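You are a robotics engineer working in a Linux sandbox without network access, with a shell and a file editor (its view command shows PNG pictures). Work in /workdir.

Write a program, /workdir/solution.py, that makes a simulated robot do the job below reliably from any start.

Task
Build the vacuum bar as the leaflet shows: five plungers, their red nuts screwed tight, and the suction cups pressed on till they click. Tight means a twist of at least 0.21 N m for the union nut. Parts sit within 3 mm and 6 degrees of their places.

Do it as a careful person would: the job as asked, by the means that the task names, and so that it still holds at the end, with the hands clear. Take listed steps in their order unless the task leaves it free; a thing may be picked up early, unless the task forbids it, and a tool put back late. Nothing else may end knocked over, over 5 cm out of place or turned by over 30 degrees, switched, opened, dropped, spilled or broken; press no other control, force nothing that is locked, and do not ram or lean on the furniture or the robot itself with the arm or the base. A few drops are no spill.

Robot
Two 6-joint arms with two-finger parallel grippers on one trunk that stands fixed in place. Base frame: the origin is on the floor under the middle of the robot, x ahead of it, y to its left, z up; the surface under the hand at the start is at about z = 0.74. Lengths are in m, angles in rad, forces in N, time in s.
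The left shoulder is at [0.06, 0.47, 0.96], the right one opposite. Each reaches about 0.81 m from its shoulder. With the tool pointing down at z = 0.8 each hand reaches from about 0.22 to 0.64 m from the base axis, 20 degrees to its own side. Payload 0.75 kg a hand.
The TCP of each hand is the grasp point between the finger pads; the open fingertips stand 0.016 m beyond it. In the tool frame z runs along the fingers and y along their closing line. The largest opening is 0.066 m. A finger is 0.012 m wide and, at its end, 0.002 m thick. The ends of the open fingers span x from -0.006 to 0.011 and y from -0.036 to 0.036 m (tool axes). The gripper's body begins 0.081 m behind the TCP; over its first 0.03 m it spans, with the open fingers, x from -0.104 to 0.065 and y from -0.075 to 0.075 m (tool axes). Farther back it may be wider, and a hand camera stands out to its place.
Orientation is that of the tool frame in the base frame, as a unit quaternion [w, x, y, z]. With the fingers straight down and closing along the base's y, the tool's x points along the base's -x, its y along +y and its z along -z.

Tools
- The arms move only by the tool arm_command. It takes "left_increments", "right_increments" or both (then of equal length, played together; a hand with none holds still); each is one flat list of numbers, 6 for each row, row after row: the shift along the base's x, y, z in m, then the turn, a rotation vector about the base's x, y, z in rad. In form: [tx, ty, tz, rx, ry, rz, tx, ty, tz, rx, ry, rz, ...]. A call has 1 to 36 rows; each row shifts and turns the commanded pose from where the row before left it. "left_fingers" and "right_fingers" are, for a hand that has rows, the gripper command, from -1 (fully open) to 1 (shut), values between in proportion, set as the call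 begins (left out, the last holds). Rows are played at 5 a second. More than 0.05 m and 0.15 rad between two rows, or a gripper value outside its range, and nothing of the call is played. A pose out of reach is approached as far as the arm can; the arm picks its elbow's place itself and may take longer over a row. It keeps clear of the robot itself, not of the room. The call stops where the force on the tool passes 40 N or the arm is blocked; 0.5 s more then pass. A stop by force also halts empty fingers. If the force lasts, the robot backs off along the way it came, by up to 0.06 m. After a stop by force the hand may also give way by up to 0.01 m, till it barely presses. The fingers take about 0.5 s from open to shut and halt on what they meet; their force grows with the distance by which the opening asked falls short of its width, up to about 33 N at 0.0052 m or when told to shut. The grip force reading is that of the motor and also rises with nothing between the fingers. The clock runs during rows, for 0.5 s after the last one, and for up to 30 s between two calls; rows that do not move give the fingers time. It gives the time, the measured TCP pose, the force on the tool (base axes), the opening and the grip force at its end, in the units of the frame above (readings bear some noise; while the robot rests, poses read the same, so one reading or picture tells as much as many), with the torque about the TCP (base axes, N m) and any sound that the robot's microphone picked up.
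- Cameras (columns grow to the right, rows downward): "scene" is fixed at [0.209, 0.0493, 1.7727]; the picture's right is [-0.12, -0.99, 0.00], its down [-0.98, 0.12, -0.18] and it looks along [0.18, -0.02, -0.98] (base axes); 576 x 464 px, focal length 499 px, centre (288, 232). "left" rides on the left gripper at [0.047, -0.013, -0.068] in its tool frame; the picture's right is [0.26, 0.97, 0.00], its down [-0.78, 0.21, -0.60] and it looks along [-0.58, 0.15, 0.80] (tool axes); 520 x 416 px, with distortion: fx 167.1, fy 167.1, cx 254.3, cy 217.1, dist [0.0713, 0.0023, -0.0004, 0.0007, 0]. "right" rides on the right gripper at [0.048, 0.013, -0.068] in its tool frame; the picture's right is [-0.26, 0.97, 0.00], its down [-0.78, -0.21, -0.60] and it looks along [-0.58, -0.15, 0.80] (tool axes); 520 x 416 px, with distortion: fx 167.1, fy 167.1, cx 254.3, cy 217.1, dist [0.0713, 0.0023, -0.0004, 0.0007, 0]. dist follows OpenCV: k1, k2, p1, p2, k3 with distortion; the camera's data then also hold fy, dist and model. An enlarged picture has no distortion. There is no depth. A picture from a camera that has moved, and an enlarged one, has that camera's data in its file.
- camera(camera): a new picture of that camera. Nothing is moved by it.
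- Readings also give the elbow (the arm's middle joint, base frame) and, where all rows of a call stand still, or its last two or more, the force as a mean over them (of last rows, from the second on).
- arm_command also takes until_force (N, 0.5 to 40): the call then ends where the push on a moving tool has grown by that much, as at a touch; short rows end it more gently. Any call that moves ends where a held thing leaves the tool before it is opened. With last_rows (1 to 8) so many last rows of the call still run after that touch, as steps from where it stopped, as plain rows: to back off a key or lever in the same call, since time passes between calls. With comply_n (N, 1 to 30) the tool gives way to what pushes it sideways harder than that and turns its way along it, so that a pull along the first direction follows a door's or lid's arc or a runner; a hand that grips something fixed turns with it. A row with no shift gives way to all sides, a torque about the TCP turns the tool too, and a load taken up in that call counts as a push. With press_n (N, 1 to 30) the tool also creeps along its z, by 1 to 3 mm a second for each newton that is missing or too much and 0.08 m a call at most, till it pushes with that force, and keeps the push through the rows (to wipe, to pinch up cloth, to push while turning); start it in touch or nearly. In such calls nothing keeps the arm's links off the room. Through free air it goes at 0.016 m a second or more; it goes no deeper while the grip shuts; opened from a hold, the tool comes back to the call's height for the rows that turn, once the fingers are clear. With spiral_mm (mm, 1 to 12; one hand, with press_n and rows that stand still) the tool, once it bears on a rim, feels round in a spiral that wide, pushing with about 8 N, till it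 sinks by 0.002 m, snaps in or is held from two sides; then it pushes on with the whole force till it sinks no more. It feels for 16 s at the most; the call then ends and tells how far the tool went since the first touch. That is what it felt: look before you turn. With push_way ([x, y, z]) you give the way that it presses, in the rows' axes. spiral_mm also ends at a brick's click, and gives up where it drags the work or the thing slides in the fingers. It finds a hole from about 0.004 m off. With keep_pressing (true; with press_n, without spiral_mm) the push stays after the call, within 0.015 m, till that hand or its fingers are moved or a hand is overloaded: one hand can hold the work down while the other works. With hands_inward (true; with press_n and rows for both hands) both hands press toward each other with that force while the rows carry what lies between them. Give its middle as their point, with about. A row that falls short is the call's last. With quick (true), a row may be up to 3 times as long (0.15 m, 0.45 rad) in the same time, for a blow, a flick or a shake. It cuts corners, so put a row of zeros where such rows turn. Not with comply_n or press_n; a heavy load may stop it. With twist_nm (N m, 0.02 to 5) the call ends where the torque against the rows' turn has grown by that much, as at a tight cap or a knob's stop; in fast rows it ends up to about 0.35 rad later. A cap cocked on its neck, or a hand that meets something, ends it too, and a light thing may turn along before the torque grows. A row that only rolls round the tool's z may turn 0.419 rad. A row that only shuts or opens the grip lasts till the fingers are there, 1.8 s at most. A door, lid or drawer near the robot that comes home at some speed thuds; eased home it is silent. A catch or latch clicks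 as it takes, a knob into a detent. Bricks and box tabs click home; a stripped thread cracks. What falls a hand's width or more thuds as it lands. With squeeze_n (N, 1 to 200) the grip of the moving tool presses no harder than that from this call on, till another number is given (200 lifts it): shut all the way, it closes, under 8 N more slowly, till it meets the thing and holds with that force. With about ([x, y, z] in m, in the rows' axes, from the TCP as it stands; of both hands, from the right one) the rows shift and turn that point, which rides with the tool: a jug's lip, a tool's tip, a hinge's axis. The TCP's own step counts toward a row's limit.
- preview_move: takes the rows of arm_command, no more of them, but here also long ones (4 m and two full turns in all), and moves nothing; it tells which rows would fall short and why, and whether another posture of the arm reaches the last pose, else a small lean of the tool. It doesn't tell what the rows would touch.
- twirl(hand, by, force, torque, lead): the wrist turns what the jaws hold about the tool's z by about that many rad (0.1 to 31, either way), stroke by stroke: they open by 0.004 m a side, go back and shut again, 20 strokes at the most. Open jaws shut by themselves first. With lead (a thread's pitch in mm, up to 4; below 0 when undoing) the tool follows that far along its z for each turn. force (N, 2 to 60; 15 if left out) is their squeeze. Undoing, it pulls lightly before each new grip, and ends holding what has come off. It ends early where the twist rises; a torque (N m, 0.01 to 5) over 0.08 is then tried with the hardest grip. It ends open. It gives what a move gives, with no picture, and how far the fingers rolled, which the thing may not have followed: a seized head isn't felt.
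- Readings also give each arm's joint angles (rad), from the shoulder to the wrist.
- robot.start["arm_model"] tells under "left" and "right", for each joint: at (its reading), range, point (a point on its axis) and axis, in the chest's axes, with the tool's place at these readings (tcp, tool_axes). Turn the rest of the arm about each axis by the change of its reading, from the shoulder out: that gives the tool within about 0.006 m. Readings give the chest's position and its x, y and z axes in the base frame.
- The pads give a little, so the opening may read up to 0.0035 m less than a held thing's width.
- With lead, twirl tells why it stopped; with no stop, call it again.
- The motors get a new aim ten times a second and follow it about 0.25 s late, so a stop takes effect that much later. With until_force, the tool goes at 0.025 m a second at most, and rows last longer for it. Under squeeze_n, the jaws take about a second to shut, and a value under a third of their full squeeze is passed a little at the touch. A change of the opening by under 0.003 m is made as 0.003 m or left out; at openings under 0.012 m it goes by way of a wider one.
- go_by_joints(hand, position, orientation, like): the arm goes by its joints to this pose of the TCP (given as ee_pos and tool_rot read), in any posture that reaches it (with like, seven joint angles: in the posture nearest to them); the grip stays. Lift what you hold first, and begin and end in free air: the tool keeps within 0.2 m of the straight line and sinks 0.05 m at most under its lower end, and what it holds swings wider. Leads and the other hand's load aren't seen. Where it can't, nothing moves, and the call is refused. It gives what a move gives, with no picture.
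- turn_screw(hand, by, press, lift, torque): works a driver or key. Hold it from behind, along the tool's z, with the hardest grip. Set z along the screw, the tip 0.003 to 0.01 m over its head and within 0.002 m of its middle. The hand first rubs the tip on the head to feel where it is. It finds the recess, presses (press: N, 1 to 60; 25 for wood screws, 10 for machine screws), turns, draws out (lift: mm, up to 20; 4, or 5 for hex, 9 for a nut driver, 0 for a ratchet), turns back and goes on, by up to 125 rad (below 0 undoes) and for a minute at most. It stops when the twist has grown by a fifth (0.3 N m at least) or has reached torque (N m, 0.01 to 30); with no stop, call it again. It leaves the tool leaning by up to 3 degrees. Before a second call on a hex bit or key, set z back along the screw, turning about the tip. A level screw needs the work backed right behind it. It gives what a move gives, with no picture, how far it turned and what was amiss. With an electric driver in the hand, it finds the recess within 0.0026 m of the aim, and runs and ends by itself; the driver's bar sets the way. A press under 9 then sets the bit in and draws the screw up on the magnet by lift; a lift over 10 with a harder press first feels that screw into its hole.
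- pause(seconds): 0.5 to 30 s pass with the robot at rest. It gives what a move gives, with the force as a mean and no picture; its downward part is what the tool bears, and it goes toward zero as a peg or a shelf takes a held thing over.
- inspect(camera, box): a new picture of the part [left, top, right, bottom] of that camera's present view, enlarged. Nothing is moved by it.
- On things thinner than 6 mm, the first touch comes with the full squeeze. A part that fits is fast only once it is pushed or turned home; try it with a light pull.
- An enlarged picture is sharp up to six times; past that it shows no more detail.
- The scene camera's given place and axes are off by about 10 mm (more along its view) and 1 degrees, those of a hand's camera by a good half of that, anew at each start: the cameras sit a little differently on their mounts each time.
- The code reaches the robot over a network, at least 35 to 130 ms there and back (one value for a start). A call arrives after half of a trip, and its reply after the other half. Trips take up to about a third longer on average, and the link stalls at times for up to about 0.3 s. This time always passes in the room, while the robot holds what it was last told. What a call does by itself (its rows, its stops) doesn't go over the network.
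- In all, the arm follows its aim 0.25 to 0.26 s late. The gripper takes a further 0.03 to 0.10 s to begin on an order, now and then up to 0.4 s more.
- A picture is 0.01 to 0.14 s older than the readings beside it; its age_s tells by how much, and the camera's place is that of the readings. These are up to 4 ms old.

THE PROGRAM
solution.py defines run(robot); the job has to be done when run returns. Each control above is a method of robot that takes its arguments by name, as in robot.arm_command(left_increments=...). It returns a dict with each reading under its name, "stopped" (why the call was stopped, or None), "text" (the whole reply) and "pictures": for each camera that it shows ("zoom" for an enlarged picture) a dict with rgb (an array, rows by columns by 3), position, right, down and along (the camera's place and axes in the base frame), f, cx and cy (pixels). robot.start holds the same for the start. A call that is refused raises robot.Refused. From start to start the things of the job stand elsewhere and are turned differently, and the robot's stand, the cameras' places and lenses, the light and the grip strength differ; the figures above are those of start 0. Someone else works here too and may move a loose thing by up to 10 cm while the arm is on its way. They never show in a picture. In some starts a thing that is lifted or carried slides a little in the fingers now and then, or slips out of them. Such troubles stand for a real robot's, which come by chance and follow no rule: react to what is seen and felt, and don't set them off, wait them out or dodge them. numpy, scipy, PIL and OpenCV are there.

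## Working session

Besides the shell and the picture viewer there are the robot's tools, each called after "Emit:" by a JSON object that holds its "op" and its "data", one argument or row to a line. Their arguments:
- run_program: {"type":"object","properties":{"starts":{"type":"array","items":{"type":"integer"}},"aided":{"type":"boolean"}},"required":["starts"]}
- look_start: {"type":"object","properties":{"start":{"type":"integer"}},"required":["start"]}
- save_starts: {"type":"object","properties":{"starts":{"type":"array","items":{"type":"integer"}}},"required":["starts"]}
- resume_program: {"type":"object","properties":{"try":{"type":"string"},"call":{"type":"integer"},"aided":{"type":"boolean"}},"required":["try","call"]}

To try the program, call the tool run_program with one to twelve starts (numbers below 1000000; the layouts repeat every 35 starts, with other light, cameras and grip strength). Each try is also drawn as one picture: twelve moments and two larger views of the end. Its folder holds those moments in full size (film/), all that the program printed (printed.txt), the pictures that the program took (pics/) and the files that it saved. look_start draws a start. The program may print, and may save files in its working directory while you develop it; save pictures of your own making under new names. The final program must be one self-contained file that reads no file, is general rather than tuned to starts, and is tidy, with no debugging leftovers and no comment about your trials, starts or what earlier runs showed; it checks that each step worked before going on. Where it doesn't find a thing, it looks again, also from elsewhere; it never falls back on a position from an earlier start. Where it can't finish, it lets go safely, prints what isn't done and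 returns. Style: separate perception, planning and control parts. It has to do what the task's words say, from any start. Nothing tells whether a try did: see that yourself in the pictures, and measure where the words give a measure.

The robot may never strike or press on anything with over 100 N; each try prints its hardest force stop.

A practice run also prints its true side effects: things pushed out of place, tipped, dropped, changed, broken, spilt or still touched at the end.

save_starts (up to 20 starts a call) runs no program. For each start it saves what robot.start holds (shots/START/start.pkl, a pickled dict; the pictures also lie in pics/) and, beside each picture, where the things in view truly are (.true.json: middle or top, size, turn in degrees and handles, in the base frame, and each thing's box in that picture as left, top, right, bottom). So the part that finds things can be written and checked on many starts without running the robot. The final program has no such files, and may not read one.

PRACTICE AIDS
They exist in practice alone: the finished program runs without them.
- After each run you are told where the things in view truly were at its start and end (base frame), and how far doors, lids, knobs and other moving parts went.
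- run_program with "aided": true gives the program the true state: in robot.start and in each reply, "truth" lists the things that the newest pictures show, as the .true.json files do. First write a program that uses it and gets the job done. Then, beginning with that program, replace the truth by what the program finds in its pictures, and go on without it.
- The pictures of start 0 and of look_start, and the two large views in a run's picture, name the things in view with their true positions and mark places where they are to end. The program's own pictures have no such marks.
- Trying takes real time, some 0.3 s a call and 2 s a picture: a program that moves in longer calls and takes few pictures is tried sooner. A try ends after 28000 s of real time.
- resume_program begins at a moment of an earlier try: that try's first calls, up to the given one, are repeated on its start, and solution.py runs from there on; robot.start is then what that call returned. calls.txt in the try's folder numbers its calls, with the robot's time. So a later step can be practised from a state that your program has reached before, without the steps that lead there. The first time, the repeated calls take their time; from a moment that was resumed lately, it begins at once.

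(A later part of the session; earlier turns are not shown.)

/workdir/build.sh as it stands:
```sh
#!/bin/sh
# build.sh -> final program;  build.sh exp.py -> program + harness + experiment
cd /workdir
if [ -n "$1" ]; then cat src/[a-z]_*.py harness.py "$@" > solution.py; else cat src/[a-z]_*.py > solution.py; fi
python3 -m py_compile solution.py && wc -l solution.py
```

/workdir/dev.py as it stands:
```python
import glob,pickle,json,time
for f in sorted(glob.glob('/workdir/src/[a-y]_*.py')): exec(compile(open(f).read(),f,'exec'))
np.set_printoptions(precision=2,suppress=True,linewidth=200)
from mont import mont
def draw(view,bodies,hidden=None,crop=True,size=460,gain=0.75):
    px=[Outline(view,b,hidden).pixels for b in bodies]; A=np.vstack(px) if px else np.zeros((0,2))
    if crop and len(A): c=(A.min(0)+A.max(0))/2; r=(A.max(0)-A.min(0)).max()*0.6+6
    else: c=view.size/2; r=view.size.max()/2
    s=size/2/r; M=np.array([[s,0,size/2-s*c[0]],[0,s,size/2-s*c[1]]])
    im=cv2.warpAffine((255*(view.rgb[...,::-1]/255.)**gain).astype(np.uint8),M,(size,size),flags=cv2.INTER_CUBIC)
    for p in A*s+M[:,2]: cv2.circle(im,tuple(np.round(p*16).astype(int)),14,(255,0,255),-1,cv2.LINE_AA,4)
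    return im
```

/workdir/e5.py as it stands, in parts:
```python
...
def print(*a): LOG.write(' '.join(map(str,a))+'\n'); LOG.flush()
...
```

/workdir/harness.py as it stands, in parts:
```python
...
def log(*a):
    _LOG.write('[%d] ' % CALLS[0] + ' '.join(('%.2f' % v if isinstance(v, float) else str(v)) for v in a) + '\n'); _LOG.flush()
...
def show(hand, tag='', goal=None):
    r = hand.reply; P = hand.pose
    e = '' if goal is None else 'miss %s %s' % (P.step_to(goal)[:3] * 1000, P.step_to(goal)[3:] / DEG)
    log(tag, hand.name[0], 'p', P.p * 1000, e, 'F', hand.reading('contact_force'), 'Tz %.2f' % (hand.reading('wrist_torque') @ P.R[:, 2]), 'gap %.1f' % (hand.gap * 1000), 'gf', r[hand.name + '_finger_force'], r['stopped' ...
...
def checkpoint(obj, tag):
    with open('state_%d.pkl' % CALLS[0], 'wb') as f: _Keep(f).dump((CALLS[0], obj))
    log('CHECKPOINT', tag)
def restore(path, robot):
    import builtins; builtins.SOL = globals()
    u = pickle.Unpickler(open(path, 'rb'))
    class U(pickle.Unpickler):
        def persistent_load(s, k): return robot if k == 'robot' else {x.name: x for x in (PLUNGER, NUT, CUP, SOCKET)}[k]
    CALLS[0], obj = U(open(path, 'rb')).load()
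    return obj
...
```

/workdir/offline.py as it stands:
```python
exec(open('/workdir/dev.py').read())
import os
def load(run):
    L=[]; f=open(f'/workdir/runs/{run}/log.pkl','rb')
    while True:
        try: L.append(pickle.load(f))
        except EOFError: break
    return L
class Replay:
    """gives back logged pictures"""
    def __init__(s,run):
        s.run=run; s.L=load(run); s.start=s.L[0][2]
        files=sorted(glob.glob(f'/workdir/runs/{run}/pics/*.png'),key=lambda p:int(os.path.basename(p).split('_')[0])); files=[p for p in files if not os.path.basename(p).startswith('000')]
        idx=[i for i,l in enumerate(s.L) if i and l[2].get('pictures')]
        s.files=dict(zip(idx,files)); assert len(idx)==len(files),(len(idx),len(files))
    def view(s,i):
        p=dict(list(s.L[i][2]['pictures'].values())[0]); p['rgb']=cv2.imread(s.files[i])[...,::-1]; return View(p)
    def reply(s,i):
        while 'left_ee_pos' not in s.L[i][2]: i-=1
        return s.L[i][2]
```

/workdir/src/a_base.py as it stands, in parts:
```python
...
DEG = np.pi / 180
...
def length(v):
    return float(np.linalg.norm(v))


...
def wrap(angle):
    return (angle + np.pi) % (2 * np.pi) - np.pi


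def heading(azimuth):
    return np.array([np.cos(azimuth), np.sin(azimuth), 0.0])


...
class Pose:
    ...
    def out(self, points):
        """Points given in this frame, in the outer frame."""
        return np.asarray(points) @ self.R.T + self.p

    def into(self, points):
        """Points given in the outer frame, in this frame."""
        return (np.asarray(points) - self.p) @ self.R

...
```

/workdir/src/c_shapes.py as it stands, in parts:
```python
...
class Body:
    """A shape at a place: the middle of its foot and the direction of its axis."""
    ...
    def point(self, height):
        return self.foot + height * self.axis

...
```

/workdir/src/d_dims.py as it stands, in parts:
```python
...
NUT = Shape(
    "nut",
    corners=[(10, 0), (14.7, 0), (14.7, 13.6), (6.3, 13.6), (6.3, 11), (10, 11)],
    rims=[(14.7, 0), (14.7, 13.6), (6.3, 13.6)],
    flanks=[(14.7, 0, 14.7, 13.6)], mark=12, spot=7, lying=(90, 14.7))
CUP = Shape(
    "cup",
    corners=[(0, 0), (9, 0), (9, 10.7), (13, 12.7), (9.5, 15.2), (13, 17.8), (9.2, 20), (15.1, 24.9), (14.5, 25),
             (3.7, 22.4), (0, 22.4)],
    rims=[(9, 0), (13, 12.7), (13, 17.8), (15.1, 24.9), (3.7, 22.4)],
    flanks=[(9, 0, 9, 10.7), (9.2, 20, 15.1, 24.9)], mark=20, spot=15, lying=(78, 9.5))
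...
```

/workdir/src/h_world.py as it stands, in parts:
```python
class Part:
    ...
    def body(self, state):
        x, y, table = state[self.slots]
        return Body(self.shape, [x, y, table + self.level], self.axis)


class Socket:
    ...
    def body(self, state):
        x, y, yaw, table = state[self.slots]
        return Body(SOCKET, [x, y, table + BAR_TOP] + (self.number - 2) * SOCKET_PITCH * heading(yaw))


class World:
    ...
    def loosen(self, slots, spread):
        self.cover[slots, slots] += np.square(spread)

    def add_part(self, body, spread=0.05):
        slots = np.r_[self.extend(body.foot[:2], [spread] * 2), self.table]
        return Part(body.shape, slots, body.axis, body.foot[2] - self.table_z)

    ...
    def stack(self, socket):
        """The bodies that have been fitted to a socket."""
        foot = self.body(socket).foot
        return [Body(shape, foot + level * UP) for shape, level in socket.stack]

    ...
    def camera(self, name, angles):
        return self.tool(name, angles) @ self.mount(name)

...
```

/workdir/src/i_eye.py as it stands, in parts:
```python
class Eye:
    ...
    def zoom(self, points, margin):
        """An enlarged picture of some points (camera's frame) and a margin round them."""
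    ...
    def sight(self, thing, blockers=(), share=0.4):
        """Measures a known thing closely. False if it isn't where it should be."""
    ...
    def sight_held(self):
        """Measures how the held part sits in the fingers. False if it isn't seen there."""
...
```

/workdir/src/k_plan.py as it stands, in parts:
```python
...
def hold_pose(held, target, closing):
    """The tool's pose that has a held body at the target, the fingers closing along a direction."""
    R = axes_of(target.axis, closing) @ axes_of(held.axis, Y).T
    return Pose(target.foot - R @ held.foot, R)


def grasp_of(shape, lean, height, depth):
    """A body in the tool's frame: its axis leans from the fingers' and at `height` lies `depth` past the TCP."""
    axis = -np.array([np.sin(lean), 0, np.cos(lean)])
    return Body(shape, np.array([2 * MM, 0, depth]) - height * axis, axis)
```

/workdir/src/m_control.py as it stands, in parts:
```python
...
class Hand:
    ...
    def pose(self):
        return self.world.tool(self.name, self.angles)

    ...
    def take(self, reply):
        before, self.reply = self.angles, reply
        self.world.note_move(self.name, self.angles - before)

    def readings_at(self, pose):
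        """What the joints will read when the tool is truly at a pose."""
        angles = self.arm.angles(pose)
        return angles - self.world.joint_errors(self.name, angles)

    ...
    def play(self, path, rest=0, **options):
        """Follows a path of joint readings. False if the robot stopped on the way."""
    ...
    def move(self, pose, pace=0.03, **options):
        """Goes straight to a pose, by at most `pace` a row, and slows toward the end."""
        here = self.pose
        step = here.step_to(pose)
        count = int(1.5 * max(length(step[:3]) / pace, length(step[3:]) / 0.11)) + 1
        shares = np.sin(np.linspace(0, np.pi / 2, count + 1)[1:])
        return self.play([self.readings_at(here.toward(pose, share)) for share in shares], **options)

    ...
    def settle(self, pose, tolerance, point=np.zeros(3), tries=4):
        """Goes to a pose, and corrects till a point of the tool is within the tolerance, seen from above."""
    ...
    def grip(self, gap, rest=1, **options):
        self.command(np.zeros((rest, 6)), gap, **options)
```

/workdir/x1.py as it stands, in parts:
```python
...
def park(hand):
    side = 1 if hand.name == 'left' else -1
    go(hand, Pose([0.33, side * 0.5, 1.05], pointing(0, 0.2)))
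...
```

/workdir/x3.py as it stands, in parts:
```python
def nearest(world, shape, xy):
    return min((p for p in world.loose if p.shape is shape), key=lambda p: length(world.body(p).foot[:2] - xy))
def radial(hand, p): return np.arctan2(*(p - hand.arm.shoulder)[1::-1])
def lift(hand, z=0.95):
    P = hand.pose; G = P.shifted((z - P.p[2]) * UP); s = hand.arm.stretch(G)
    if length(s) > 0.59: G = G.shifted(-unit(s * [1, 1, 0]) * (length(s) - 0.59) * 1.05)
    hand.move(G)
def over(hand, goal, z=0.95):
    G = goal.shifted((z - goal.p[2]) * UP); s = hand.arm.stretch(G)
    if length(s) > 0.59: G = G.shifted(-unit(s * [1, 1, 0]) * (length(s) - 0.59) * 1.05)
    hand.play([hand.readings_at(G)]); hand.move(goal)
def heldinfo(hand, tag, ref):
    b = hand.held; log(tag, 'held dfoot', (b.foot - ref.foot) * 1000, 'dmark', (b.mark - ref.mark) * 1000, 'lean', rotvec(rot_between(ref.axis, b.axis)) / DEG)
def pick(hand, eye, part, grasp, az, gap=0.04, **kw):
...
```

```bash
cd /workdir && sed -n '1,/^def insert/p' x3.py | sed '$d' > x3lib.py && cat > x4.py <<'EOF'
def extra(hand):
    return [l for l in hand.reply['text'].split('\n') if not l.startswith(('left_', 'right_', 'chest', 't:')) and 'joints allow' not in l]
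def truth_near(robot, p):
    return [(t['name'], t['centre'], t.get('yaw'), t.get('tilt'), {k: v for k, v in t.items() if k not in ('name', 'centre', 'yaw', 'tilt', 'size', 'box', 'foot_top_z')}) for t in robot.truth or [] if length(np.array(t['centre'][:2]) - p[:2]) < 0.03]
@guarded
def run(robot):
    world, hands, eyes = restore('/workdir/runs/010_start0/state_167.pkl', robot)
    hand, eye = hands['left'], eyes['left']
    part = nearest(world, NUT, (0.28, 0.189)); grasp = grasp_of(NUT, 0, 0.007, 0.011)
    pick(hand, eye, part, grasp, radial(hand, world.body(part).foot), gap=0.05)
    checkpoint((world, hands, eyes), 'picked')
    socket = world.sockets[4]; az = radial(hand, world.body(socket).foot)
    G = lambda h: hold_pose(hand.held, Body(NUT, world.body(socket).point(h)), heading(az + np.pi / 2))
    over(hand, G(0.075)); show(hand, 'hover', G(0.075))
    p = world.add_part(world.stack(socket)[0], 0.0015)
    for h in (0.075, 0.063):
        hand.settle(G(h), 0.0006 if h < 0.07 else 0.003, hand.held.foot); show(hand, 'h', G(h))
        b = world.body(p).foot; log('sight', eye.sight(p, [world.body(socket)], 0.2), (world.body(p).foot - b) * 1000, eye.sight_held()); heldinfo(hand, 'held', grasp)
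        b = world.body(socket).foot; log('sight socket', eye.sight(socket, world.stack(socket), 0.2), (world.body(socket).foot - b) * 1000)
        log('tip off', (hand.pose.out(hand.held.foot) - world.body(socket).foot) * 1000)
    checkpoint((world, hands, eyes), 'above')
    for h in (0.05, 0.042, 0.036, 0.03, 0.024, 0.02, 0.017, 0.015, 0.013):
        hand.move(G(h), 0.003); show(hand, 'down %.0f' % (h * 1000), G(h))
        off = hand.pose.out(hand.held.foot) - world.body(socket).foot; log('tip off', off * 1000)
        if h in (0.036, 0.024, 0.017): log(eye.sight_held()); heldinfo(hand, 'held', grasp); log(truth_near(robot, world.body(socket).foot))
        if off[2] - h > 0.003: break
    eye.zoom([hand.camera.into(world.body(socket).point(0.025))], 0.035); log(truth_near(robot, world.body(socket).foot))
    checkpoint((world, hands, eyes), 'down')
    for k in range(4):
        hand.take(robot.twirl(hand='left', by=9.0, lead=1.5, torque=0.24)); show(hand, 'twirl'); log(extra(hand))
        eye.zoom([hand.camera.into(world.body(socket).point(0.025))], 0.035); log(truth_near(robot, world.body(socket).foot))
        checkpoint((world, hands, eyes), 'twirled')
EOF
./build.sh x1.py x3lib.py x4.py
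```

```text
1274 solution.py
```

Emit:
{"op": "resume_program", "data": {
  "try": "010_start0",
  "call": 167,
  "aided": true
}}

```text
start 0: the program ran to its end; ended at 447 s after 36 calls; force stops 0; side effects: none; picture: runs/011_start0/film.png
truly, at the start (base frame, m): vacuum bar middle [0.444, 0.015, 0.773], turned -87.0 degrees; spring plunger middle [0.3, 0.062, 0.769], turned -174.0 degrees; spring plunger middle [0.621, 0.224, 0.769], turned -70.0 degrees; spring plunger middle [0.38, 0.322, 0.769], turned 131.0 degrees; spring plunger middle [0.669, 0.234, 0.769], turned 10.0 degrees; spring plunger middle [0.349, 0.181, 0.769], turned 105.0 degrees; union nut middle [0.28, 0.189, 0.747], turned 119.0 degrees; suction cup middle [0.535, -0.317, 0.752], turned 138.0 degrees; union nut middle [0.371, -0.33, 0.747], turned 79.0 degrees; suction cup middle [0.289, -0.184, 0.752], turned -104.0 degrees; union nut middle [0.34, -0.065, 0.747], turned 23.0 degrees; suction cup middle [0.574, -0.185, 0.752], turned 173.0 degrees; union nut middle [0.314, -0.236, 0.747], turned 9.0 degrees; suction cup middle [0.571, 0.03, 0.752], turned -174.0 degrees; union nut middle [0.276, -0.333, 0.747], turned -157.0 degrees; suction cup middle [0.551, -0.102, 0.752], turned 20.0 degrees
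truly, at the end (base frame, m): vacuum bar middle [0.445, 0.014, 0.773], turned -87.0 degrees; spring plunger middle [0.445, 0.014, 0.819], turned -164.0 degrees; spring plunger middle [0.621, 0.224, 0.769], turned -70.0 degrees; spring plunger middle [0.442, 0.084, 0.819], turned 111.0 degrees; spring plunger middle [0.669, 0.234, 0.769], turned 10.0 degrees; spring plunger middle [0.439, 0.153, 0.819], turned 24.0 degrees; union nut middle [0.439, 0.154, 0.808], turned 154.0 degrees; suction cup middle [0.535, -0.317, 0.752], turned 138.0 degrees; union nut middle [0.371, -0.33, 0.747], turned 79.0 degrees; suction cup middle [0.289, -0.184, 0.752], turned -104.0 degrees; union nut middle [0.34, -0.065, 0.747], turned 23.0 degrees; suction cup middle [0.574, -0.185, 0.752], turned 173.0 degrees; union nut middle [0.314, -0.236, 0.747], turned 9.0 degrees; suction cup middle [0.571, 0.03, 0.752], turned -174.0 degrees; union nut middle [0.276, -0.333, 0.747], turned -157.0 degrees; suction cup middle [0.551, -0.102, 0.752], turned 20.0 degrees
```

```bash
cd /workdir && cat runs/011_start0/out.txt | cut -c1-420; ls runs/011_start0/pics | tail -12
```

```text
[170] hover l p [285.0 188.3 807.1] miss [1.2 -1.7 0.3] [-0.1 -0.0 -0.0] F [0.7 0.0 3.4] Tz 0.03 gap 50.6 gf 0.00  t=165.8
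[171] sight True [-0.1 -0.7 -0.0]
[172] near l p [285.6 185.9 761.8] miss [0.5 -0.0 -0.5] [-0.1 0.2 0.1] F [-3.4 4.0 3.0] Tz -0.06 gap 50.6 gf 0.10  t=167.3
[173] sight True [-0.2 -0.3 -0.0]
[174] at l p [285.8 185.5 757.5] miss [0.2 -0.0 -0.2] [0.1 0.0 0.3] F [-2.9 3.4 2.5] Tz 0.03 gap 50.6 gf 0.10  t=168.4
[175] shut l p [286.5 185.5 757.2] miss [-0.6 0.0 0.1] [0.0 0.2 -0.4] F [-1.6 2.8 4.2] Tz -0.06 gap 28.8 gf 33.40  t=169.8
[175] by pose held dfoot [0.4 -0.5 -0.1] dmark [0.4 -0.5 -0.1] lean [0.1 0.1 0.0]
[176] True
[176] on table held dfoot [0.6 0.2 -1.2] dmark [0.5 0.0 -1.2] lean [-0.9 0.1 0.0]
[177] lifted l p [286.9 183.3 948.8]  F [-0.5 -1.6 -5.3] Tz 0.03 gap 28.8 gf 33.20  t=172.6
[178] True
[178] lifted held dfoot [0.6 0.2 -1.4] dmark [0.7 -0.1 -1.4] lean [-1.4 -0.3 0.0]
[178] CHECKPOINT picked
[180] hover l p [442.9 149.7 880.7] miss [-0.4 1.6 -1.8] [0.1 0.1 0.4] F [1.8 -1.6 3.6] Tz 0.01 gap 28.8 gf 32.70  t=175.7
[180] h l p [442.9 149.7 880.7] miss [-0.4 1.6 -1.8] [0.1 0.1 0.4] F [1.8 -1.6 3.6] Tz 0.01 gap 28.8 gf 32.70  t=175.7
[182] sight True [-0.1 -0.2 -0.0] True
[182] held held dfoot [0.5 0.2 -1.0] dmark [0.6 0.1 -1.0] lean [-0.6 -0.2 0.0]
[183] sight socket True [0.3 -0.3 0.0]
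[183] tip off [0.2 -1.2 76.2]
[187] h l p [441.9 152.8 865.8] miss [0.7 -1.9 1.5] [-0.1 -0.4 -0.1] F [-5.9 4.5 -0.6] Tz -0.06 gap 28.8 gf 33.50  t=179.6
[189] sight True [-0.2 -0.1 0.0] True
[189] held held dfoot [0.6 0.2 -1.1] dmark [0.6 0.1 -1.1] lean [-0.3 -0.0 0.0]
[190] sight socket True [-0.1 0.1 0.0]
[190] tip off [-0.5 1.9 61.8]
[190] CHECKPOINT above
[191] down 50 l p [441.7 150.6 854.1] miss [0.7 0.3 0.1] [-0.1 0.1 -0.1] F [-0.3 1.1 2.3] Tz -0.04 gap 28.8 gf 33.20  t=182.1
[191] tip off [-0.7 -0.3 49.9]
[192] down 42 l p [442.1 149.2 848.7] miss [0.3 1.7 -2.5] [0.1 0.2 -0.1] F [1.0 -1.1 3.0] Tz 0.03 gap 28.8 gf 33.50  t=183.5
[192] tip off [-0.3 -1.8 44.5]
[193] down 36 l p [443.9 148.4 845.9] miss [-1.5 2.6 -5.6] [0.6 0.8 0.3] F [2.9 -2.5 14.7] Tz 0.03 gap 28.6 gf 33.60  t=185.2
[193] tip off [1.7 -2.8 41.6]
[194] True
[194] held held dfoot [1.7 0.2 -1.9] dmark [0.5 -0.2 -1.8] lean [-2.1 5.4 0.0]
[194] [('spring plunger', [0.437, 0.155, 0.819], 110.0, 0, {}), ('union nut', [0.438, 0.153, 0.838], 133.0, 4, {})]
[195] [('spring plunger', [0.437, 0.155, 0.819], 110.0, 0, {}), ('union nut', [0.438, 0.153, 0.838], 133.0, 4, {})]
[195] CHECKPOINT down
[196] twirl l p [440.0 153.2 815.3]  F [-0.5 0.3 1.3] Tz 0.04 gap 66.1 gf 0.10  t=253.8 fingers rolled=5.794 strokes=5
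[196] ['fingers rolled: 5.794', 'strokes: 5']
[197] [('spring plunger', [0.437, 0.155, 0.819], 24.0, 0, {}), ('union nut', [0.437, 0.155, 0.811], 172.0, 0, {})]
[197] CHECKPOINT twirled
[198] twirl l p [438.2 152.7 807.4]  F [2.7 -2.7 0.1] Tz -0.05 gap 65.7 gf 0.10  t=323.5 fingers rolled=6.789 strokes=4
[198] ['fingers rolled: 6.789', 'strokes: 4']
[199] [('spring plunger', [0.437, 0.155, 0.819], 24.0, 0, {}), ('union nut', [0.437, 0.155, 0.809], 142.0, 0, {})]
[199] CHECKPOINT twirled
[200] twirl l p [441.3 152.5 803.9]  F [-0.4 0.5 1.1] Tz 0.06 gap 66.1 gf 0.10  t=385.4 fingers rolled=3.002 strokes=3
[200] ['fingers rolled: 3.002', 'strokes: 3']
[201] [('spring plunger', [0.436, 0.154, 0.819], 24.0, 0, {}), ('union nut', [0.436, 0.154, 0.808], -25.0, 0, {})]
[201] CHECKPOINT twirled
[202] twirl l p [442.9 150.8 804.6]  F [-1.0 1.4 0.4] Tz 0.03 gap 65.5 gf 0.10  t=446.7 fingers rolled=3.159 strokes=3
[202] ['fingers rolled: 3.159', 'strokes: 3']
[203] [('spring plunger', [0.439, 0.153, 0.819], 24.0, 0, {}), ('union nut', [0.439, 0.154, 0.808], 154.0, 0, {})]
[203] CHECKPOINT twirled
221_zoom.json
221_zoom.png
222_zoom.json
222_zoom.png
225_zoom.json
225_zoom.png
228_zoom.json
228_zoom.png
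231_zoom.json
231_zoom.png
234_zoom.json
234_zoom.png
```

```bash
cd /workdir && ./py -c "
from offline import *
fs=sorted(glob.glob('runs/011_start0/pics/*.png'))[-8:]
ims=[cv2.resize(cv2.imread(f)[::-1,::-1],(480,384)) for f in fs]
ims=[(255*(i/255.)**0.75).astype(np.uint8) for i in ims]
cv2.imwrite('tmp/a.png',np.vstack([np.hstack(ims[:4]),np.hstack(ims[4:])]))
print(fs)
L=load('011_start0')
for l in L:
    if l[0]=='twirl': print(l[2]['text'])
" | tail -50
```

```text
chest position: [0.0001, -0.0001, 0.96]
chest axes: [[1.0, 0.0, 0.0], [0.0, 1.0, 0.0], [0.0, 0.0, 1.0]]
fingers rolled: 6.789
strokes: 4
t: 385.4
left_ee_pos: [0.4393, 0.1586, 0.8068]
left_tool_rot: [-0.026, 0.997, -0.063, -0.025]
left_contact_force: [-0.4, 0.5, 1.1]
left_mean force: [-1.17, 1.28, 1.65]
left_wrist_torque: [0.14, 0.15, -0.05]
left_finger_gap: 0.0661
left_finger_force: 0.1
left_joint angles: [0.693, 0.71, 0.0, 1.356, -0.014, 1.147, -2.571]
left_elbow: [0.245, 0.3161, 1.1488]
right_ee_pos: [0.3277, -0.4996, 1.0518]
right_tool_rot: [0.092, 0.003, 0.996, 0.004]
right_contact_force: [-0.1, -0.4, -0.3]
right_mean force: [-0.06, 0.0, -0.24]
right_wrist_torque: [-0.01, 0.0, 0.02]
right_finger_gap: 0.0657
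right_finger_force: 0.0
right_joint angles: [-0.133, -0.415, 0.0, 2.021, 0.031, 1.354, -0.129]
right_elbow: [-0.006, -0.4612, 1.2589]
chest position: [0.0001, -0.0001, 0.96]
chest axes: [[1.0, 0.0, 0.0], [0.0, 1.0, 0.0], [0.0, 0.0, 1.0]]
fingers rolled: 3.002
strokes: 3
t: 446.7
left_ee_pos: [0.4408, 0.1575, 0.8069]
left_tool_rot: [-0.027, 0.997, -0.068, -0.02]
left_contact_force: [-1.0, 1.4, 0.4]
left_mean force: [-0.98, 0.99, 0.98]
left_wrist_torque: [0.13, 0.08, -0.03]
left_finger_gap: 0.0655
left_finger_force: 0.1
left_joint angles: [0.696, 0.71, 0.0, 1.353, -0.021, 1.141, -2.573]
left_elbow: [0.2451, 0.3162, 1.148]
right_ee_pos: [0.3277, -0.4996, 1.0518]
right_tool_rot: [0.092, 0.003, 0.996, 0.004]
right_contact_force: [0.3, 0.0, -0.1]
right_mean force: [0.11, -0.19, -0.07]
right_wrist_torque: [0.03, 0.0, -0.01]
right_finger_gap: 0.0657
right_finger_force: 0.0
right_joint angles: [-0.133, -0.415, 0.0, 2.021, 0.031, 1.354, -0.129]
right_elbow: [-0.006, -0.4612, 1.2589]
chest position: [0.0001, -0.0001, 0.96]
chest axes: [[1.0, 0.0, 0.0], [0.0, 1.0, 0.0], [0.0, 0.0, 1.0]]
fingers rolled: 3.159
strokes: 3
```

View /workdir/tmp/a.png

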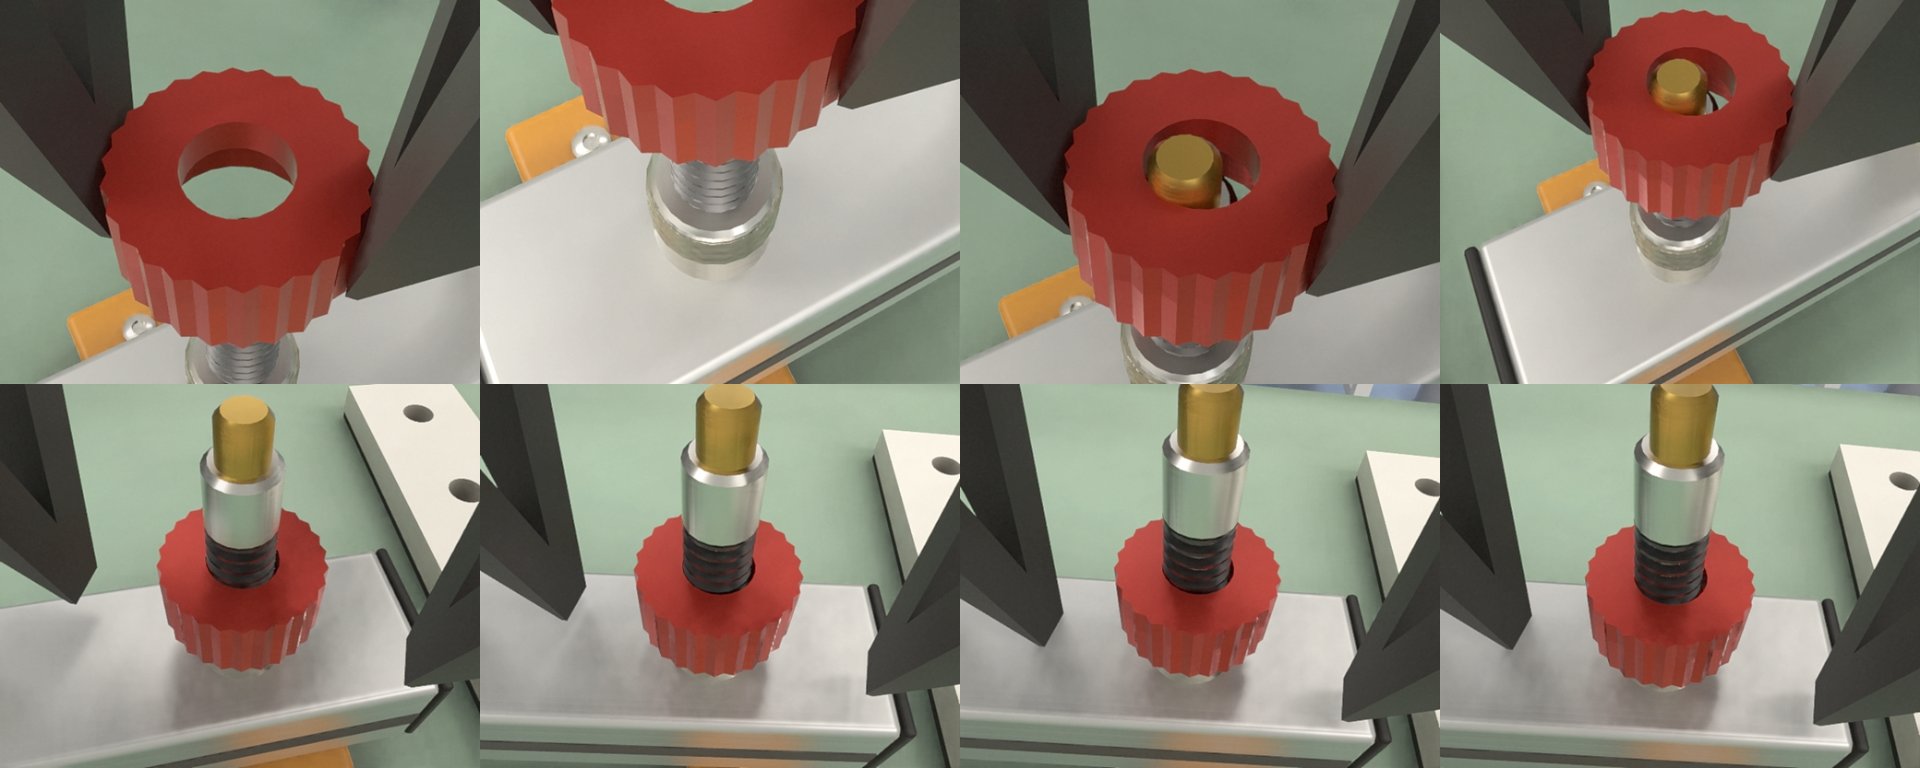

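```bash
cd /workdir && sed -n '1,4p' x4.py >> x3lib.py && cat > x5.py <<'EOF'
@guarded
def run(robot):
    world, hands, eyes = restore('/workdir/runs/011_start0/state_203.pkl', robot)
    hand, eye = hands['left'], eyes['left']
    socket = world.sockets[4]; az = radial(hand, world.body(socket).foot)
    foot = world.body(socket).point(0.013)
    part = world.add_part(Body(NUT, foot), 0.003)
    log('sight', eye.sight(part, world.stack(socket)), (world.body(part).foot - foot) * 1000)
    grasp = grasp_of(NUT, 0, 0.007, 0.010)
    G = lambda a, dz=0: hold_pose(grasp, Body(NUT, world.body(part).point(dz)), heading(az + np.pi / 2 + a))
    hand.grip(0.042); hand.lead[:] = 0
    def turn(a, b, dz=0, **kw):
        n = int(abs(b - a) / 0.13) + 1
        return hand.play([hand.readings_at(G(t, dz)) for t in np.linspace(a, b, n + 1)[1:]], **kw)
    a0 = wrap(np.arctan2(*hand.pose.R[1::-1, 1]) - az - np.pi / 2); log('a0', a0, hand.angles, hand.readings_at(G(2.5)), hand.readings_at(G(-2.5)))
    turn(a0, 2.5); show(hand, 'back', G(2.5))
    foot = world.body(part).foot; world.loosen(part.slots[:2], [0.001] * 2)
    log('sight', eye.sight(part, world.stack(socket)), (world.body(part).foot - foot) * 1000)
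    hand.settle(G(2.5), 0.0008); hand.grip(0, rest=3); show(hand, 'shut', G(2.5))
    checkpoint((world, hands, eyes), 'gripped')
    a = 2.5
    for k in range(36):
        turn(a, a - 0.125, (a - 2.5) * 0.0015 / 6.28); a -= 0.125
        show(hand, 'a %.2f' % a, G(a)); 
        if k % 4 == 3: eye.zoom([hand.camera.into(world.body(socket).point(0.025))], 0.035); log(truth_near(robot, world.body(socket).foot))
        if 'crack' in hand.reply['text']: break
EOF
./build.sh x1.py x3lib.py x5.py
```

```text
1272 solution.py
```

Emit:
{"op": "resume_program", "data": {
  "try": "011_start0",
  "call": 203,
  "aided": true
}}

```text
start 0: the program ran to its end; ended at 493 s after 53 calls; force stops 0; side effects: vb nut0 is still touched; picture: runs/012_start0/film.png
truly, at the start (base frame, m): vacuum bar middle [0.444, 0.015, 0.773], turned -87.0 degrees; spring plunger middle [0.3, 0.062, 0.769], turned -174.0 degrees; spring plunger middle [0.621, 0.224, 0.769], turned -70.0 degrees; spring plunger middle [0.38, 0.322, 0.769], turned 131.0 degrees; spring plunger middle [0.669, 0.234, 0.769], turned 10.0 degrees; spring plunger middle [0.349, 0.181, 0.769], turned 105.0 degrees; union nut middle [0.28, 0.189, 0.747], turned 119.0 degrees; suction cup middle [0.535, -0.317, 0.752], turned 138.0 degrees; union nut middle [0.371, -0.33, 0.747], turned 79.0 degrees; suction cup middle [0.289, -0.184, 0.752], turned -104.0 degrees; union nut middle [0.34, -0.065, 0.747], turned 23.0 degrees; suction cup middle [0.574, -0.185, 0.752], turned 173.0 degrees; union nut middle [0.314, -0.236, 0.747], turned 9.0 degrees; suction cup middle [0.571, 0.03, 0.752], turned -174.0 degrees; union nut middle [0.276, -0.333, 0.747], turned -157.0 degrees; suction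 cup middle [0.551, -0.102, 0.752], turned 20.0 degrees
truly, at the end (base frame, m): vacuum bar middle [0.446, 0.014, 0.773], turned -88.0 degrees; spring plunger middle [0.446, 0.015, 0.819], turned -164.0 degrees; spring plunger middle [0.621, 0.224, 0.769], turned -70.0 degrees; spring plunger middle [0.443, 0.084, 0.819], turned 110.0 degrees; spring plunger middle [0.669, 0.234, 0.769], turned 10.0 degrees; spring plunger middle [0.441, 0.153, 0.819], turned 22.0 degrees; union nut middle [0.441, 0.154, 0.807], turned -34.0 degrees; suction cup middle [0.535, -0.317, 0.752], turned 138.0 degrees; union nut middle [0.371, -0.33, 0.747], turned 79.0 degrees; suction cup middle [0.289, -0.184, 0.752], turned -104.0 degrees; union nut middle [0.34, -0.065, 0.747], turned 23.0 degrees; suction cup middle [0.574, -0.185, 0.752], turned 173.0 degrees; union nut middle [0.314, -0.236, 0.747], turned 9.0 degrees; suction cup middle [0.571, 0.03, 0.752], turned -174.0 degrees; union nut middle [0.276, -0.333, 0.747], turned -157.0 degrees; suction cup middle [0.551, -0.102, 0.752], turned 20.0 degrees
```

```bash
cd /workdir; cat runs/012_start0/out.txt | cut -c1-260
```

```text
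[204] sight True [1.9 -1.2 -0.0]
[205] a0 -2.63 [-0.7 0.7 1.4 0.0 1.1 2.6] [-0.7 0.7 1.4 -0.0 1.1 -2.5] [-0.7 0.7 1.4 -0.0 1.1 2.5]
[207] back l p [440.9 153.5 811.8] miss [1.0 -0.1 5.5] [0.2 -1.8 -0.1] F [9.0 -7.3 -3.8] Tz 0.01 gap 41.6 gf 0.00  t=457.6
[208] sight True [0.7 0.2 0.0]
[211] shut l p [442.1 152.6 817.4] miss [0.5 1.0 -0.1] [-0.1 0.4 0.2] F [-0.4 0.2 -1.1] Tz -0.00 gap 29.0 gf 32.80  t=460.9
[211] CHECKPOINT gripped
[212] a 2.38 l p [442.3 153.5 817.4] miss [0.5 0.1 -0.1] [0.3 -0.1 -0.0] F [-5.9 3.7 0.1] Tz -0.02 gap 29.0 gf 32.50  t=461.8
[213] a 2.25 l p [441.6 153.3 817.4] miss [1.5 0.4 -0.0] [0.1 -0.1 -0.4] F [-6.2 5.1 -0.6] Tz -0.12 gap 29.0 gf 32.50  t=462.6
[214] a 2.12 l p [442.0 153.0 817.4] miss [1.4 0.7 -0.1] [0.1 -0.2 0.7] F [-8.2 5.4 -0.3] Tz -0.01 gap 29.0 gf 33.00  t=463.5
[215] a 2.00 l p [442.6 153.3 817.3] miss [1.0 0.3 0.1] [0.1 -0.4 -0.3] F [-9.5 6.4 0.3] Tz -0.05 gap 29.0 gf 32.90  t=464.4
[216] [('spring plunger', [0.438, 0.153, 0.819], 24.0, 0, {}), ('union nut', [0.438, 0.154, 0.808], 126.0, 0, {})]
[217] a 1.88 l p [443.0 153.0 817.1] miss [0.9 0.5 0.2] [-0.1 -0.5 0.3] F [-10.8 7.3 -0.2] Tz -0.04 gap 29.0 gf 33.10  t=465.4
[218] a 1.75 l p [442.9 153.1 817.0] miss [1.2 0.3 0.3] [0.0 -0.4 -0.0] F [4.5 -5.8 0.5] Tz -0.08 gap 29.0 gf 33.30  t=466.2
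[219] a 1.62 l p [443.2 152.8 817.0] miss [1.0 0.5 0.3] [0.1 -0.3 0.3] F [0.9 -1.8 -1.7] Tz -0.08 gap 29.0 gf 33.00  t=467.0
[220] a 1.50 l p [444.9 152.9 817.0] miss [-0.4 0.2 0.3] [0.4 -0.1 0.0] F [-5.3 2.0 -2.1] Tz -0.03 gap 29.0 gf 32.60  t=467.9
[221] [('spring plunger', [0.441, 0.153, 0.819], 23.0, 0, {}), ('union nut', [0.441, 0.154, 0.807], 97.0, 0, {})]
[222] a 1.38 l p [446.4 153.0 817.6] miss [-1.7 -0.1 -0.2] [0.6 0.1 -0.8] F [-8.1 4.5 -4.0] Tz -0.05 gap 29.0 gf 32.90  t=468.9
[223] a 1.25 l p [447.6 152.9 817.4] miss [-2.8 -0.2 -0.1] [0.3 0.1 -0.2] F [-7.1 4.2 0.4] Tz -0.10 gap 29.0 gf 32.50  t=469.7
[224] a 1.12 l p [446.8 152.3 817.4] miss [-1.9 0.2 -0.1] [0.3 0.0 0.4] F [1.5 -2.2 -4.5] Tz -0.01 gap 29.0 gf 32.50  t=470.5
[225] a 1.00 l p [446.8 152.3 817.4] miss [-1.8 -0.0 -0.1] [0.3 0.0 -0.4] F [9.6 -7.4 -2.2] Tz -0.06 gap 29.0 gf 32.60  t=471.4
[226] [('spring plunger', [0.442, 0.153, 0.819], 23.0, 0, {}), ('union nut', [0.442, 0.154, 0.807], 69.0, 0, {})]
[227] a 0.88 l p [446.0 152.9 816.9] miss [-0.9 -0.9 0.4] [0.1 -0.1 0.3] F [8.7 -7.9 -2.8] Tz -0.00 gap 29.0 gf 32.80  t=472.4
[228] a 0.75 l p [445.3 152.2 816.9] miss [-0.3 -0.4 0.4] [0.1 -0.1 -0.0] F [6.8 -6.1 -3.0] Tz 0.01 gap 29.0 gf 32.90  t=473.2
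[229] a 0.62 l p [445.6 151.9 816.9] miss [-0.6 -0.4 0.4] [0.2 -0.0 -0.6] F [6.6 -5.5 -2.6] Tz -0.08 gap 29.0 gf 32.70  t=474.0
[230] a 0.50 l p [444.7 152.0 816.9] miss [0.3 -0.8 0.4] [0.0 -0.2 0.4] F [-3.8 3.4 -3.8] Tz -0.09 gap 29.0 gf 33.20  t=474.9
[231] [('spring plunger', [0.44, 0.154, 0.819], 24.0, 0, {}), ('union nut', [0.44, 0.154, 0.807], 39.0, 0, {})]
[232] a 0.38 l p [444.8 152.0 817.0] miss [0.2 -1.0 0.4] [-0.1 -0.4 -0.2] F [-10.8 7.6 0.9] Tz -0.05 gap 29.0 gf 33.10  t=475.9
[233] a 0.25 l p [444.9 151.2 816.9] miss [-0.1 -0.4 0.4] [-0.1 -0.1 0.0] F [-0.3 0.9 3.5] Tz -0.03 gap 29.0 gf 32.60  t=476.7
[234] a 0.12 l p [444.5 151.4 816.9] miss [0.2 -0.8 0.5] [0.1 -0.0 -0.2] F [0.9 0.0 2.0] Tz -0.06 gap 29.0 gf 33.00  t=477.7
[235] a 0.00 l p [444.6 151.3 816.9] miss [-0.0 -0.9 0.4] [0.0 -0.1 0.2] F [-7.6 7.7 0.4] Tz -0.03 gap 29.0 gf 32.90  t=478.6
[236] [('spring plunger', [0.44, 0.154, 0.819], 24.0, 0, {}), ('union nut', [0.44, 0.154, 0.807], 10.0, 0, {})]
[237] a -0.12 l p [444.6 150.8 817.4] miss [-0.2 -0.6 -0.1] [0.1 -0.1 0.2] F [-6.6 6.7 1.5] Tz -0.04 gap 29.0 gf 33.10  t=479.7
[238] a -0.25 l p [444.7 150.8 816.7] miss [-0.5 -0.7 0.6] [-0.0 -0.3 -0.4] F [-12.9 10.8 4.8] Tz -0.04 gap 29.0 gf 32.80  t=480.5
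[239] a -0.38 l p [444.2 150.7 816.7] miss [-0.1 -0.8 0.6] [-0.0 -0.5 -0.3] F [-1.5 3.1 -2.6] Tz -0.10 gap 29.0 gf 33.40  t=481.4
[240] a -0.50 l p [445.4 150.6 816.7] miss [-1.5 -0.8 0.6] [0.2 -0.3 -0.9] F [0.2 0.8 0.1] Tz -0.18 gap 29.0 gf 32.90  t=482.2
[241] [('spring plunger', [0.441, 0.153, 0.819], 23.0, 0, {}), ('union nut', [0.441, 0.154, 0.807], -17.0, 0, {})]
[242] a -0.62 l p [445.4 149.0 817.0] miss [-1.9 0.7 0.4] [0.6 0.0 -0.6] F [-1.2 2.7 -2.4] Tz -0.27 gap 29.2 gf 32.60  t=483.1
[243] a -0.75 l p [444.8 148.9 817.4] miss [-1.5 0.8 -0.1] [0.4 0.1 0.5] F [9.2 -4.2 -1.8] Tz -0.18 gap 28.8 gf 32.50  t=484.0
[244] a -0.88 l p [444.7 149.4 817.4] miss [-1.6 0.2 -0.1] [0.3 0.1 0.5] F [7.5 -2.7 -3.0] Tz -0.15 gap 28.1 gf 29.60  t=484.8
[245] a -1.00 l p [443.8 150.2 816.9] miss [-1.0 -0.6 0.5] [0.2 -0.1 -1.9] F [13.4 -7.5 -1.0] Tz -0.36 gap 28.1 gf 29.80  t=485.7
[246] [('spring plunger', [0.441, 0.153, 0.819], 23.0, 0, {}), ('union nut', [0.441, 0.154, 0.807], -23.0, 0, {})]
[247] a -1.12 l p [444.0 150.5 816.9] miss [-1.4 -0.8 0.4] [0.1 0.0 -1.4] F [5.5 -1.1 -3.6] Tz -0.62 gap 28.1 gf 29.50  t=486.9
[248] a -1.25 l p [443.4 149.8 816.9] miss [-1.0 0.0 0.4] [0.1 0.0 0.0] F [2.6 0.1 -2.9] Tz -0.50 gap 28.4 gf 31.00  t=487.9
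[249] a -1.38 l p [443.0 149.4 816.9] miss [-0.9 0.5 0.4] [0.1 0.0 0.8] F [6.0 -2.4 -1.8] Tz -0.39 gap 29.0 gf 32.60  t=488.7
[250] a -1.50 l p [441.1 148.4 817.0] miss [0.8 1.7 0.3] [0.2 0.1 1.2] F [11.2 -6.7 -0.1] Tz -0.27 gap 29.2 gf 32.90  t=489.6
[251] [('spring plunger', [0.441, 0.153, 0.819], 22.0, 0, {}), ('union nut', [0.441, 0.154, 0.807], -34.0, 0, {})]
[252] a -1.62 l p [440.7 148.2 817.0] miss [1.0 2.0 0.3] [0.2 -0.0 1.2] F [7.6 -4.3 1.7] Tz -0.10 gap 28.6 gf 31.70  t=490.6
[253] a -1.75 l p [439.7 148.3 817.0] miss [1.9 2.1 0.3] [-0.0 -0.1 0.1] F [5.1 -3.4 2.8] Tz -0.14 gap 28.1 gf 29.40  t=491.4
[254] a -1.88 l p [439.2 148.2 816.8] miss [2.2 2.3 0.5] [0.0 -0.2 -2.3] F [7.8 -7.9 2.4] Tz -0.48 gap 28.1 gf 29.30  t=492.2
[255] a -2.00 l p [437.4 148.1 816.7] miss [3.8 2.6 0.6] [0.1 -0.5 0.8] F [2.7 -3.4 1.5] Tz -0.54 gap 28.8 gf 31.90  t=493.3
[256] [('spring plunger', [0.441, 0.153, 0.819], 22.0, 0, {}), ('union nut', [0.441, 0.154, 0.807], -34.0, 0, {})]
```

```bash
cd /workdir
cat > x6.py <<'EOF'
@guarded
def run(robot):
    world, hands, eyes = restore('/workdir/runs/011_start0/state_203.pkl', robot)
    lift(hands['left']); park(hands['left'])
    hand, eye = hands['right'], eyes['right']
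    part = nearest(world, CUP, (0.289, -0.184)); grasp = grasp_of(CUP, 15 * DEG, 0.020, 0.004)
    pick(hand, eye, part, grasp, radial(hand, world.body(part).foot) + 0.0, gap=0.05)
    checkpoint((world, hands, eyes), 'picked')
    socket = world.sockets[2]; az = radial(hand, world.body(socket).foot)
    p = world.add_part(world.stack(socket)[0], 0.004)
    G = lambda h: hold_pose(hand.held, Body(CUP, world.body(p).point(0.058 + h)), heading(az + np.pi / 2))
    over(hand, G(0.03)); show(hand, 'hover', G(0.03))
    for h in (0.03, 0.015, 0.004):
        hand.settle(G(h), 0.0006 if h < 0.01 else 0.003, hand.held.foot); show(hand, 'h', G(h))
        b = world.body(p).foot; log('sight', eye.sight(p, [world.body(socket)], 0.2), (world.body(p).foot - b) * 1000, eye.sight_held()); heldinfo(hand, 'held', grasp)
        log('tip off', (hand.pose.out(hand.held.foot) - world.body(p).point(0.058)) * 1000)
    hand.settle(G(h), 0.0006, hand.held.foot)
    checkpoint((world, hands, eyes), 'above')
    for h in (0.001, -0.002, -0.004, -0.006, -0.008, -0.010, -0.012, -0.014, -0.016, -0.018, -0.020, -0.023):
        hand.move(G(h), 0.003); show(hand, 'down %.0f' % (h * 1000), G(h)); log(extra(hand))
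        off = hand.pose.out(hand.held.foot) - world.body(p).point(0.058); log('tip off', off * 1000)
        if h in (-0.002, -0.008, -0.014, -0.020): log(eye.sight_held()); heldinfo(hand, 'held', grasp); log(truth_near(robot, world.body(socket).foot))
        if 'click' in hand.reply['text']: break
    log(eye.sight_held()); heldinfo(hand, 'held', grasp); log(truth_near(robot, world.body(socket).foot))
    hand.grip(0.05, rest=3); show(hand, 'open'); hand.held = None
    eye.zoom([hand.camera.into(world.body(socket).point(0.055))], 0.035); log(truth_near(robot, world.body(socket).foot))
    lift(hand)
EOF
./build.sh x1.py x3lib.py x6.py
```

```text
1273 solution.py
```

Emit:
{"op": "resume_program", "data": {
  "try": "011_start0",
  "call": 203,
  "aided": true
}}

```text
start 0: the program ran to its end; ended at 506 s after 53 calls; force stops 0; side effects: none; picture: runs/013_start0/film.png
truly, at the start (base frame, m): vacuum bar middle [0.444, 0.015, 0.773], turned -87.0 degrees; spring plunger middle [0.3, 0.062, 0.769], turned -174.0 degrees; spring plunger middle [0.621, 0.224, 0.769], turned -70.0 degrees; spring plunger middle [0.38, 0.322, 0.769], turned 131.0 degrees; spring plunger middle [0.669, 0.234, 0.769], turned 10.0 degrees; spring plunger middle [0.349, 0.181, 0.769], turned 105.0 degrees; union nut middle [0.28, 0.189, 0.747], turned 119.0 degrees; suction cup middle [0.535, -0.317, 0.752], turned 138.0 degrees; union nut middle [0.371, -0.33, 0.747], turned 79.0 degrees; suction cup middle [0.289, -0.184, 0.752], turned -104.0 degrees; union nut middle [0.34, -0.065, 0.747], turned 23.0 degrees; suction cup middle [0.574, -0.185, 0.752], turned 173.0 degrees; union nut middle [0.314, -0.236, 0.747], turned 9.0 degrees; suction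 cup middle [0.571, 0.03, 0.752], turned -174.0 degrees; union nut middle [0.276, -0.333, 0.747], turned -157.0 degrees; suction cup middle [0.551, -0.102, 0.752], turned 20.0 degrees
truly, at the end (base frame, m): vacuum bar middle [0.445, 0.014, 0.773], turned -87.0 degrees; spring plunger middle [0.445, 0.014, 0.819], turned -168.0 degrees; spring plunger middle [0.621, 0.224, 0.769], turned -70.0 degrees; spring plunger middle [0.442, 0.084, 0.819], turned 111.0 degrees; spring plunger middle [0.669, 0.234, 0.769], turned 10.0 degrees; spring plunger middle [0.439, 0.153, 0.819], turned 24.0 degrees; union nut middle [0.439, 0.154, 0.808], turned 154.0 degrees; suction cup middle [0.535, -0.317, 0.752], turned 138.0 degrees; union nut middle [0.371, -0.33, 0.747], turned 79.0 degrees; suction cup middle [0.444, 0.015, 0.853], turned -107.0 degrees; union nut middle [0.34, -0.065, 0.747], turned 23.0 degrees; suction cup middle [0.574, -0.185, 0.752], turned 173.0 degrees; union nut middle [0.314, -0.236, 0.747], turned 9.0 degrees; suction cup middle [0.571, 0.03, 0.752], turned -174.0 degrees; union nut middle [0.276, -0.333, 0.747], turned -157.0 degrees; suction cup middle [0.551, -0.102, 0.752], turned 20.0 degrees
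```

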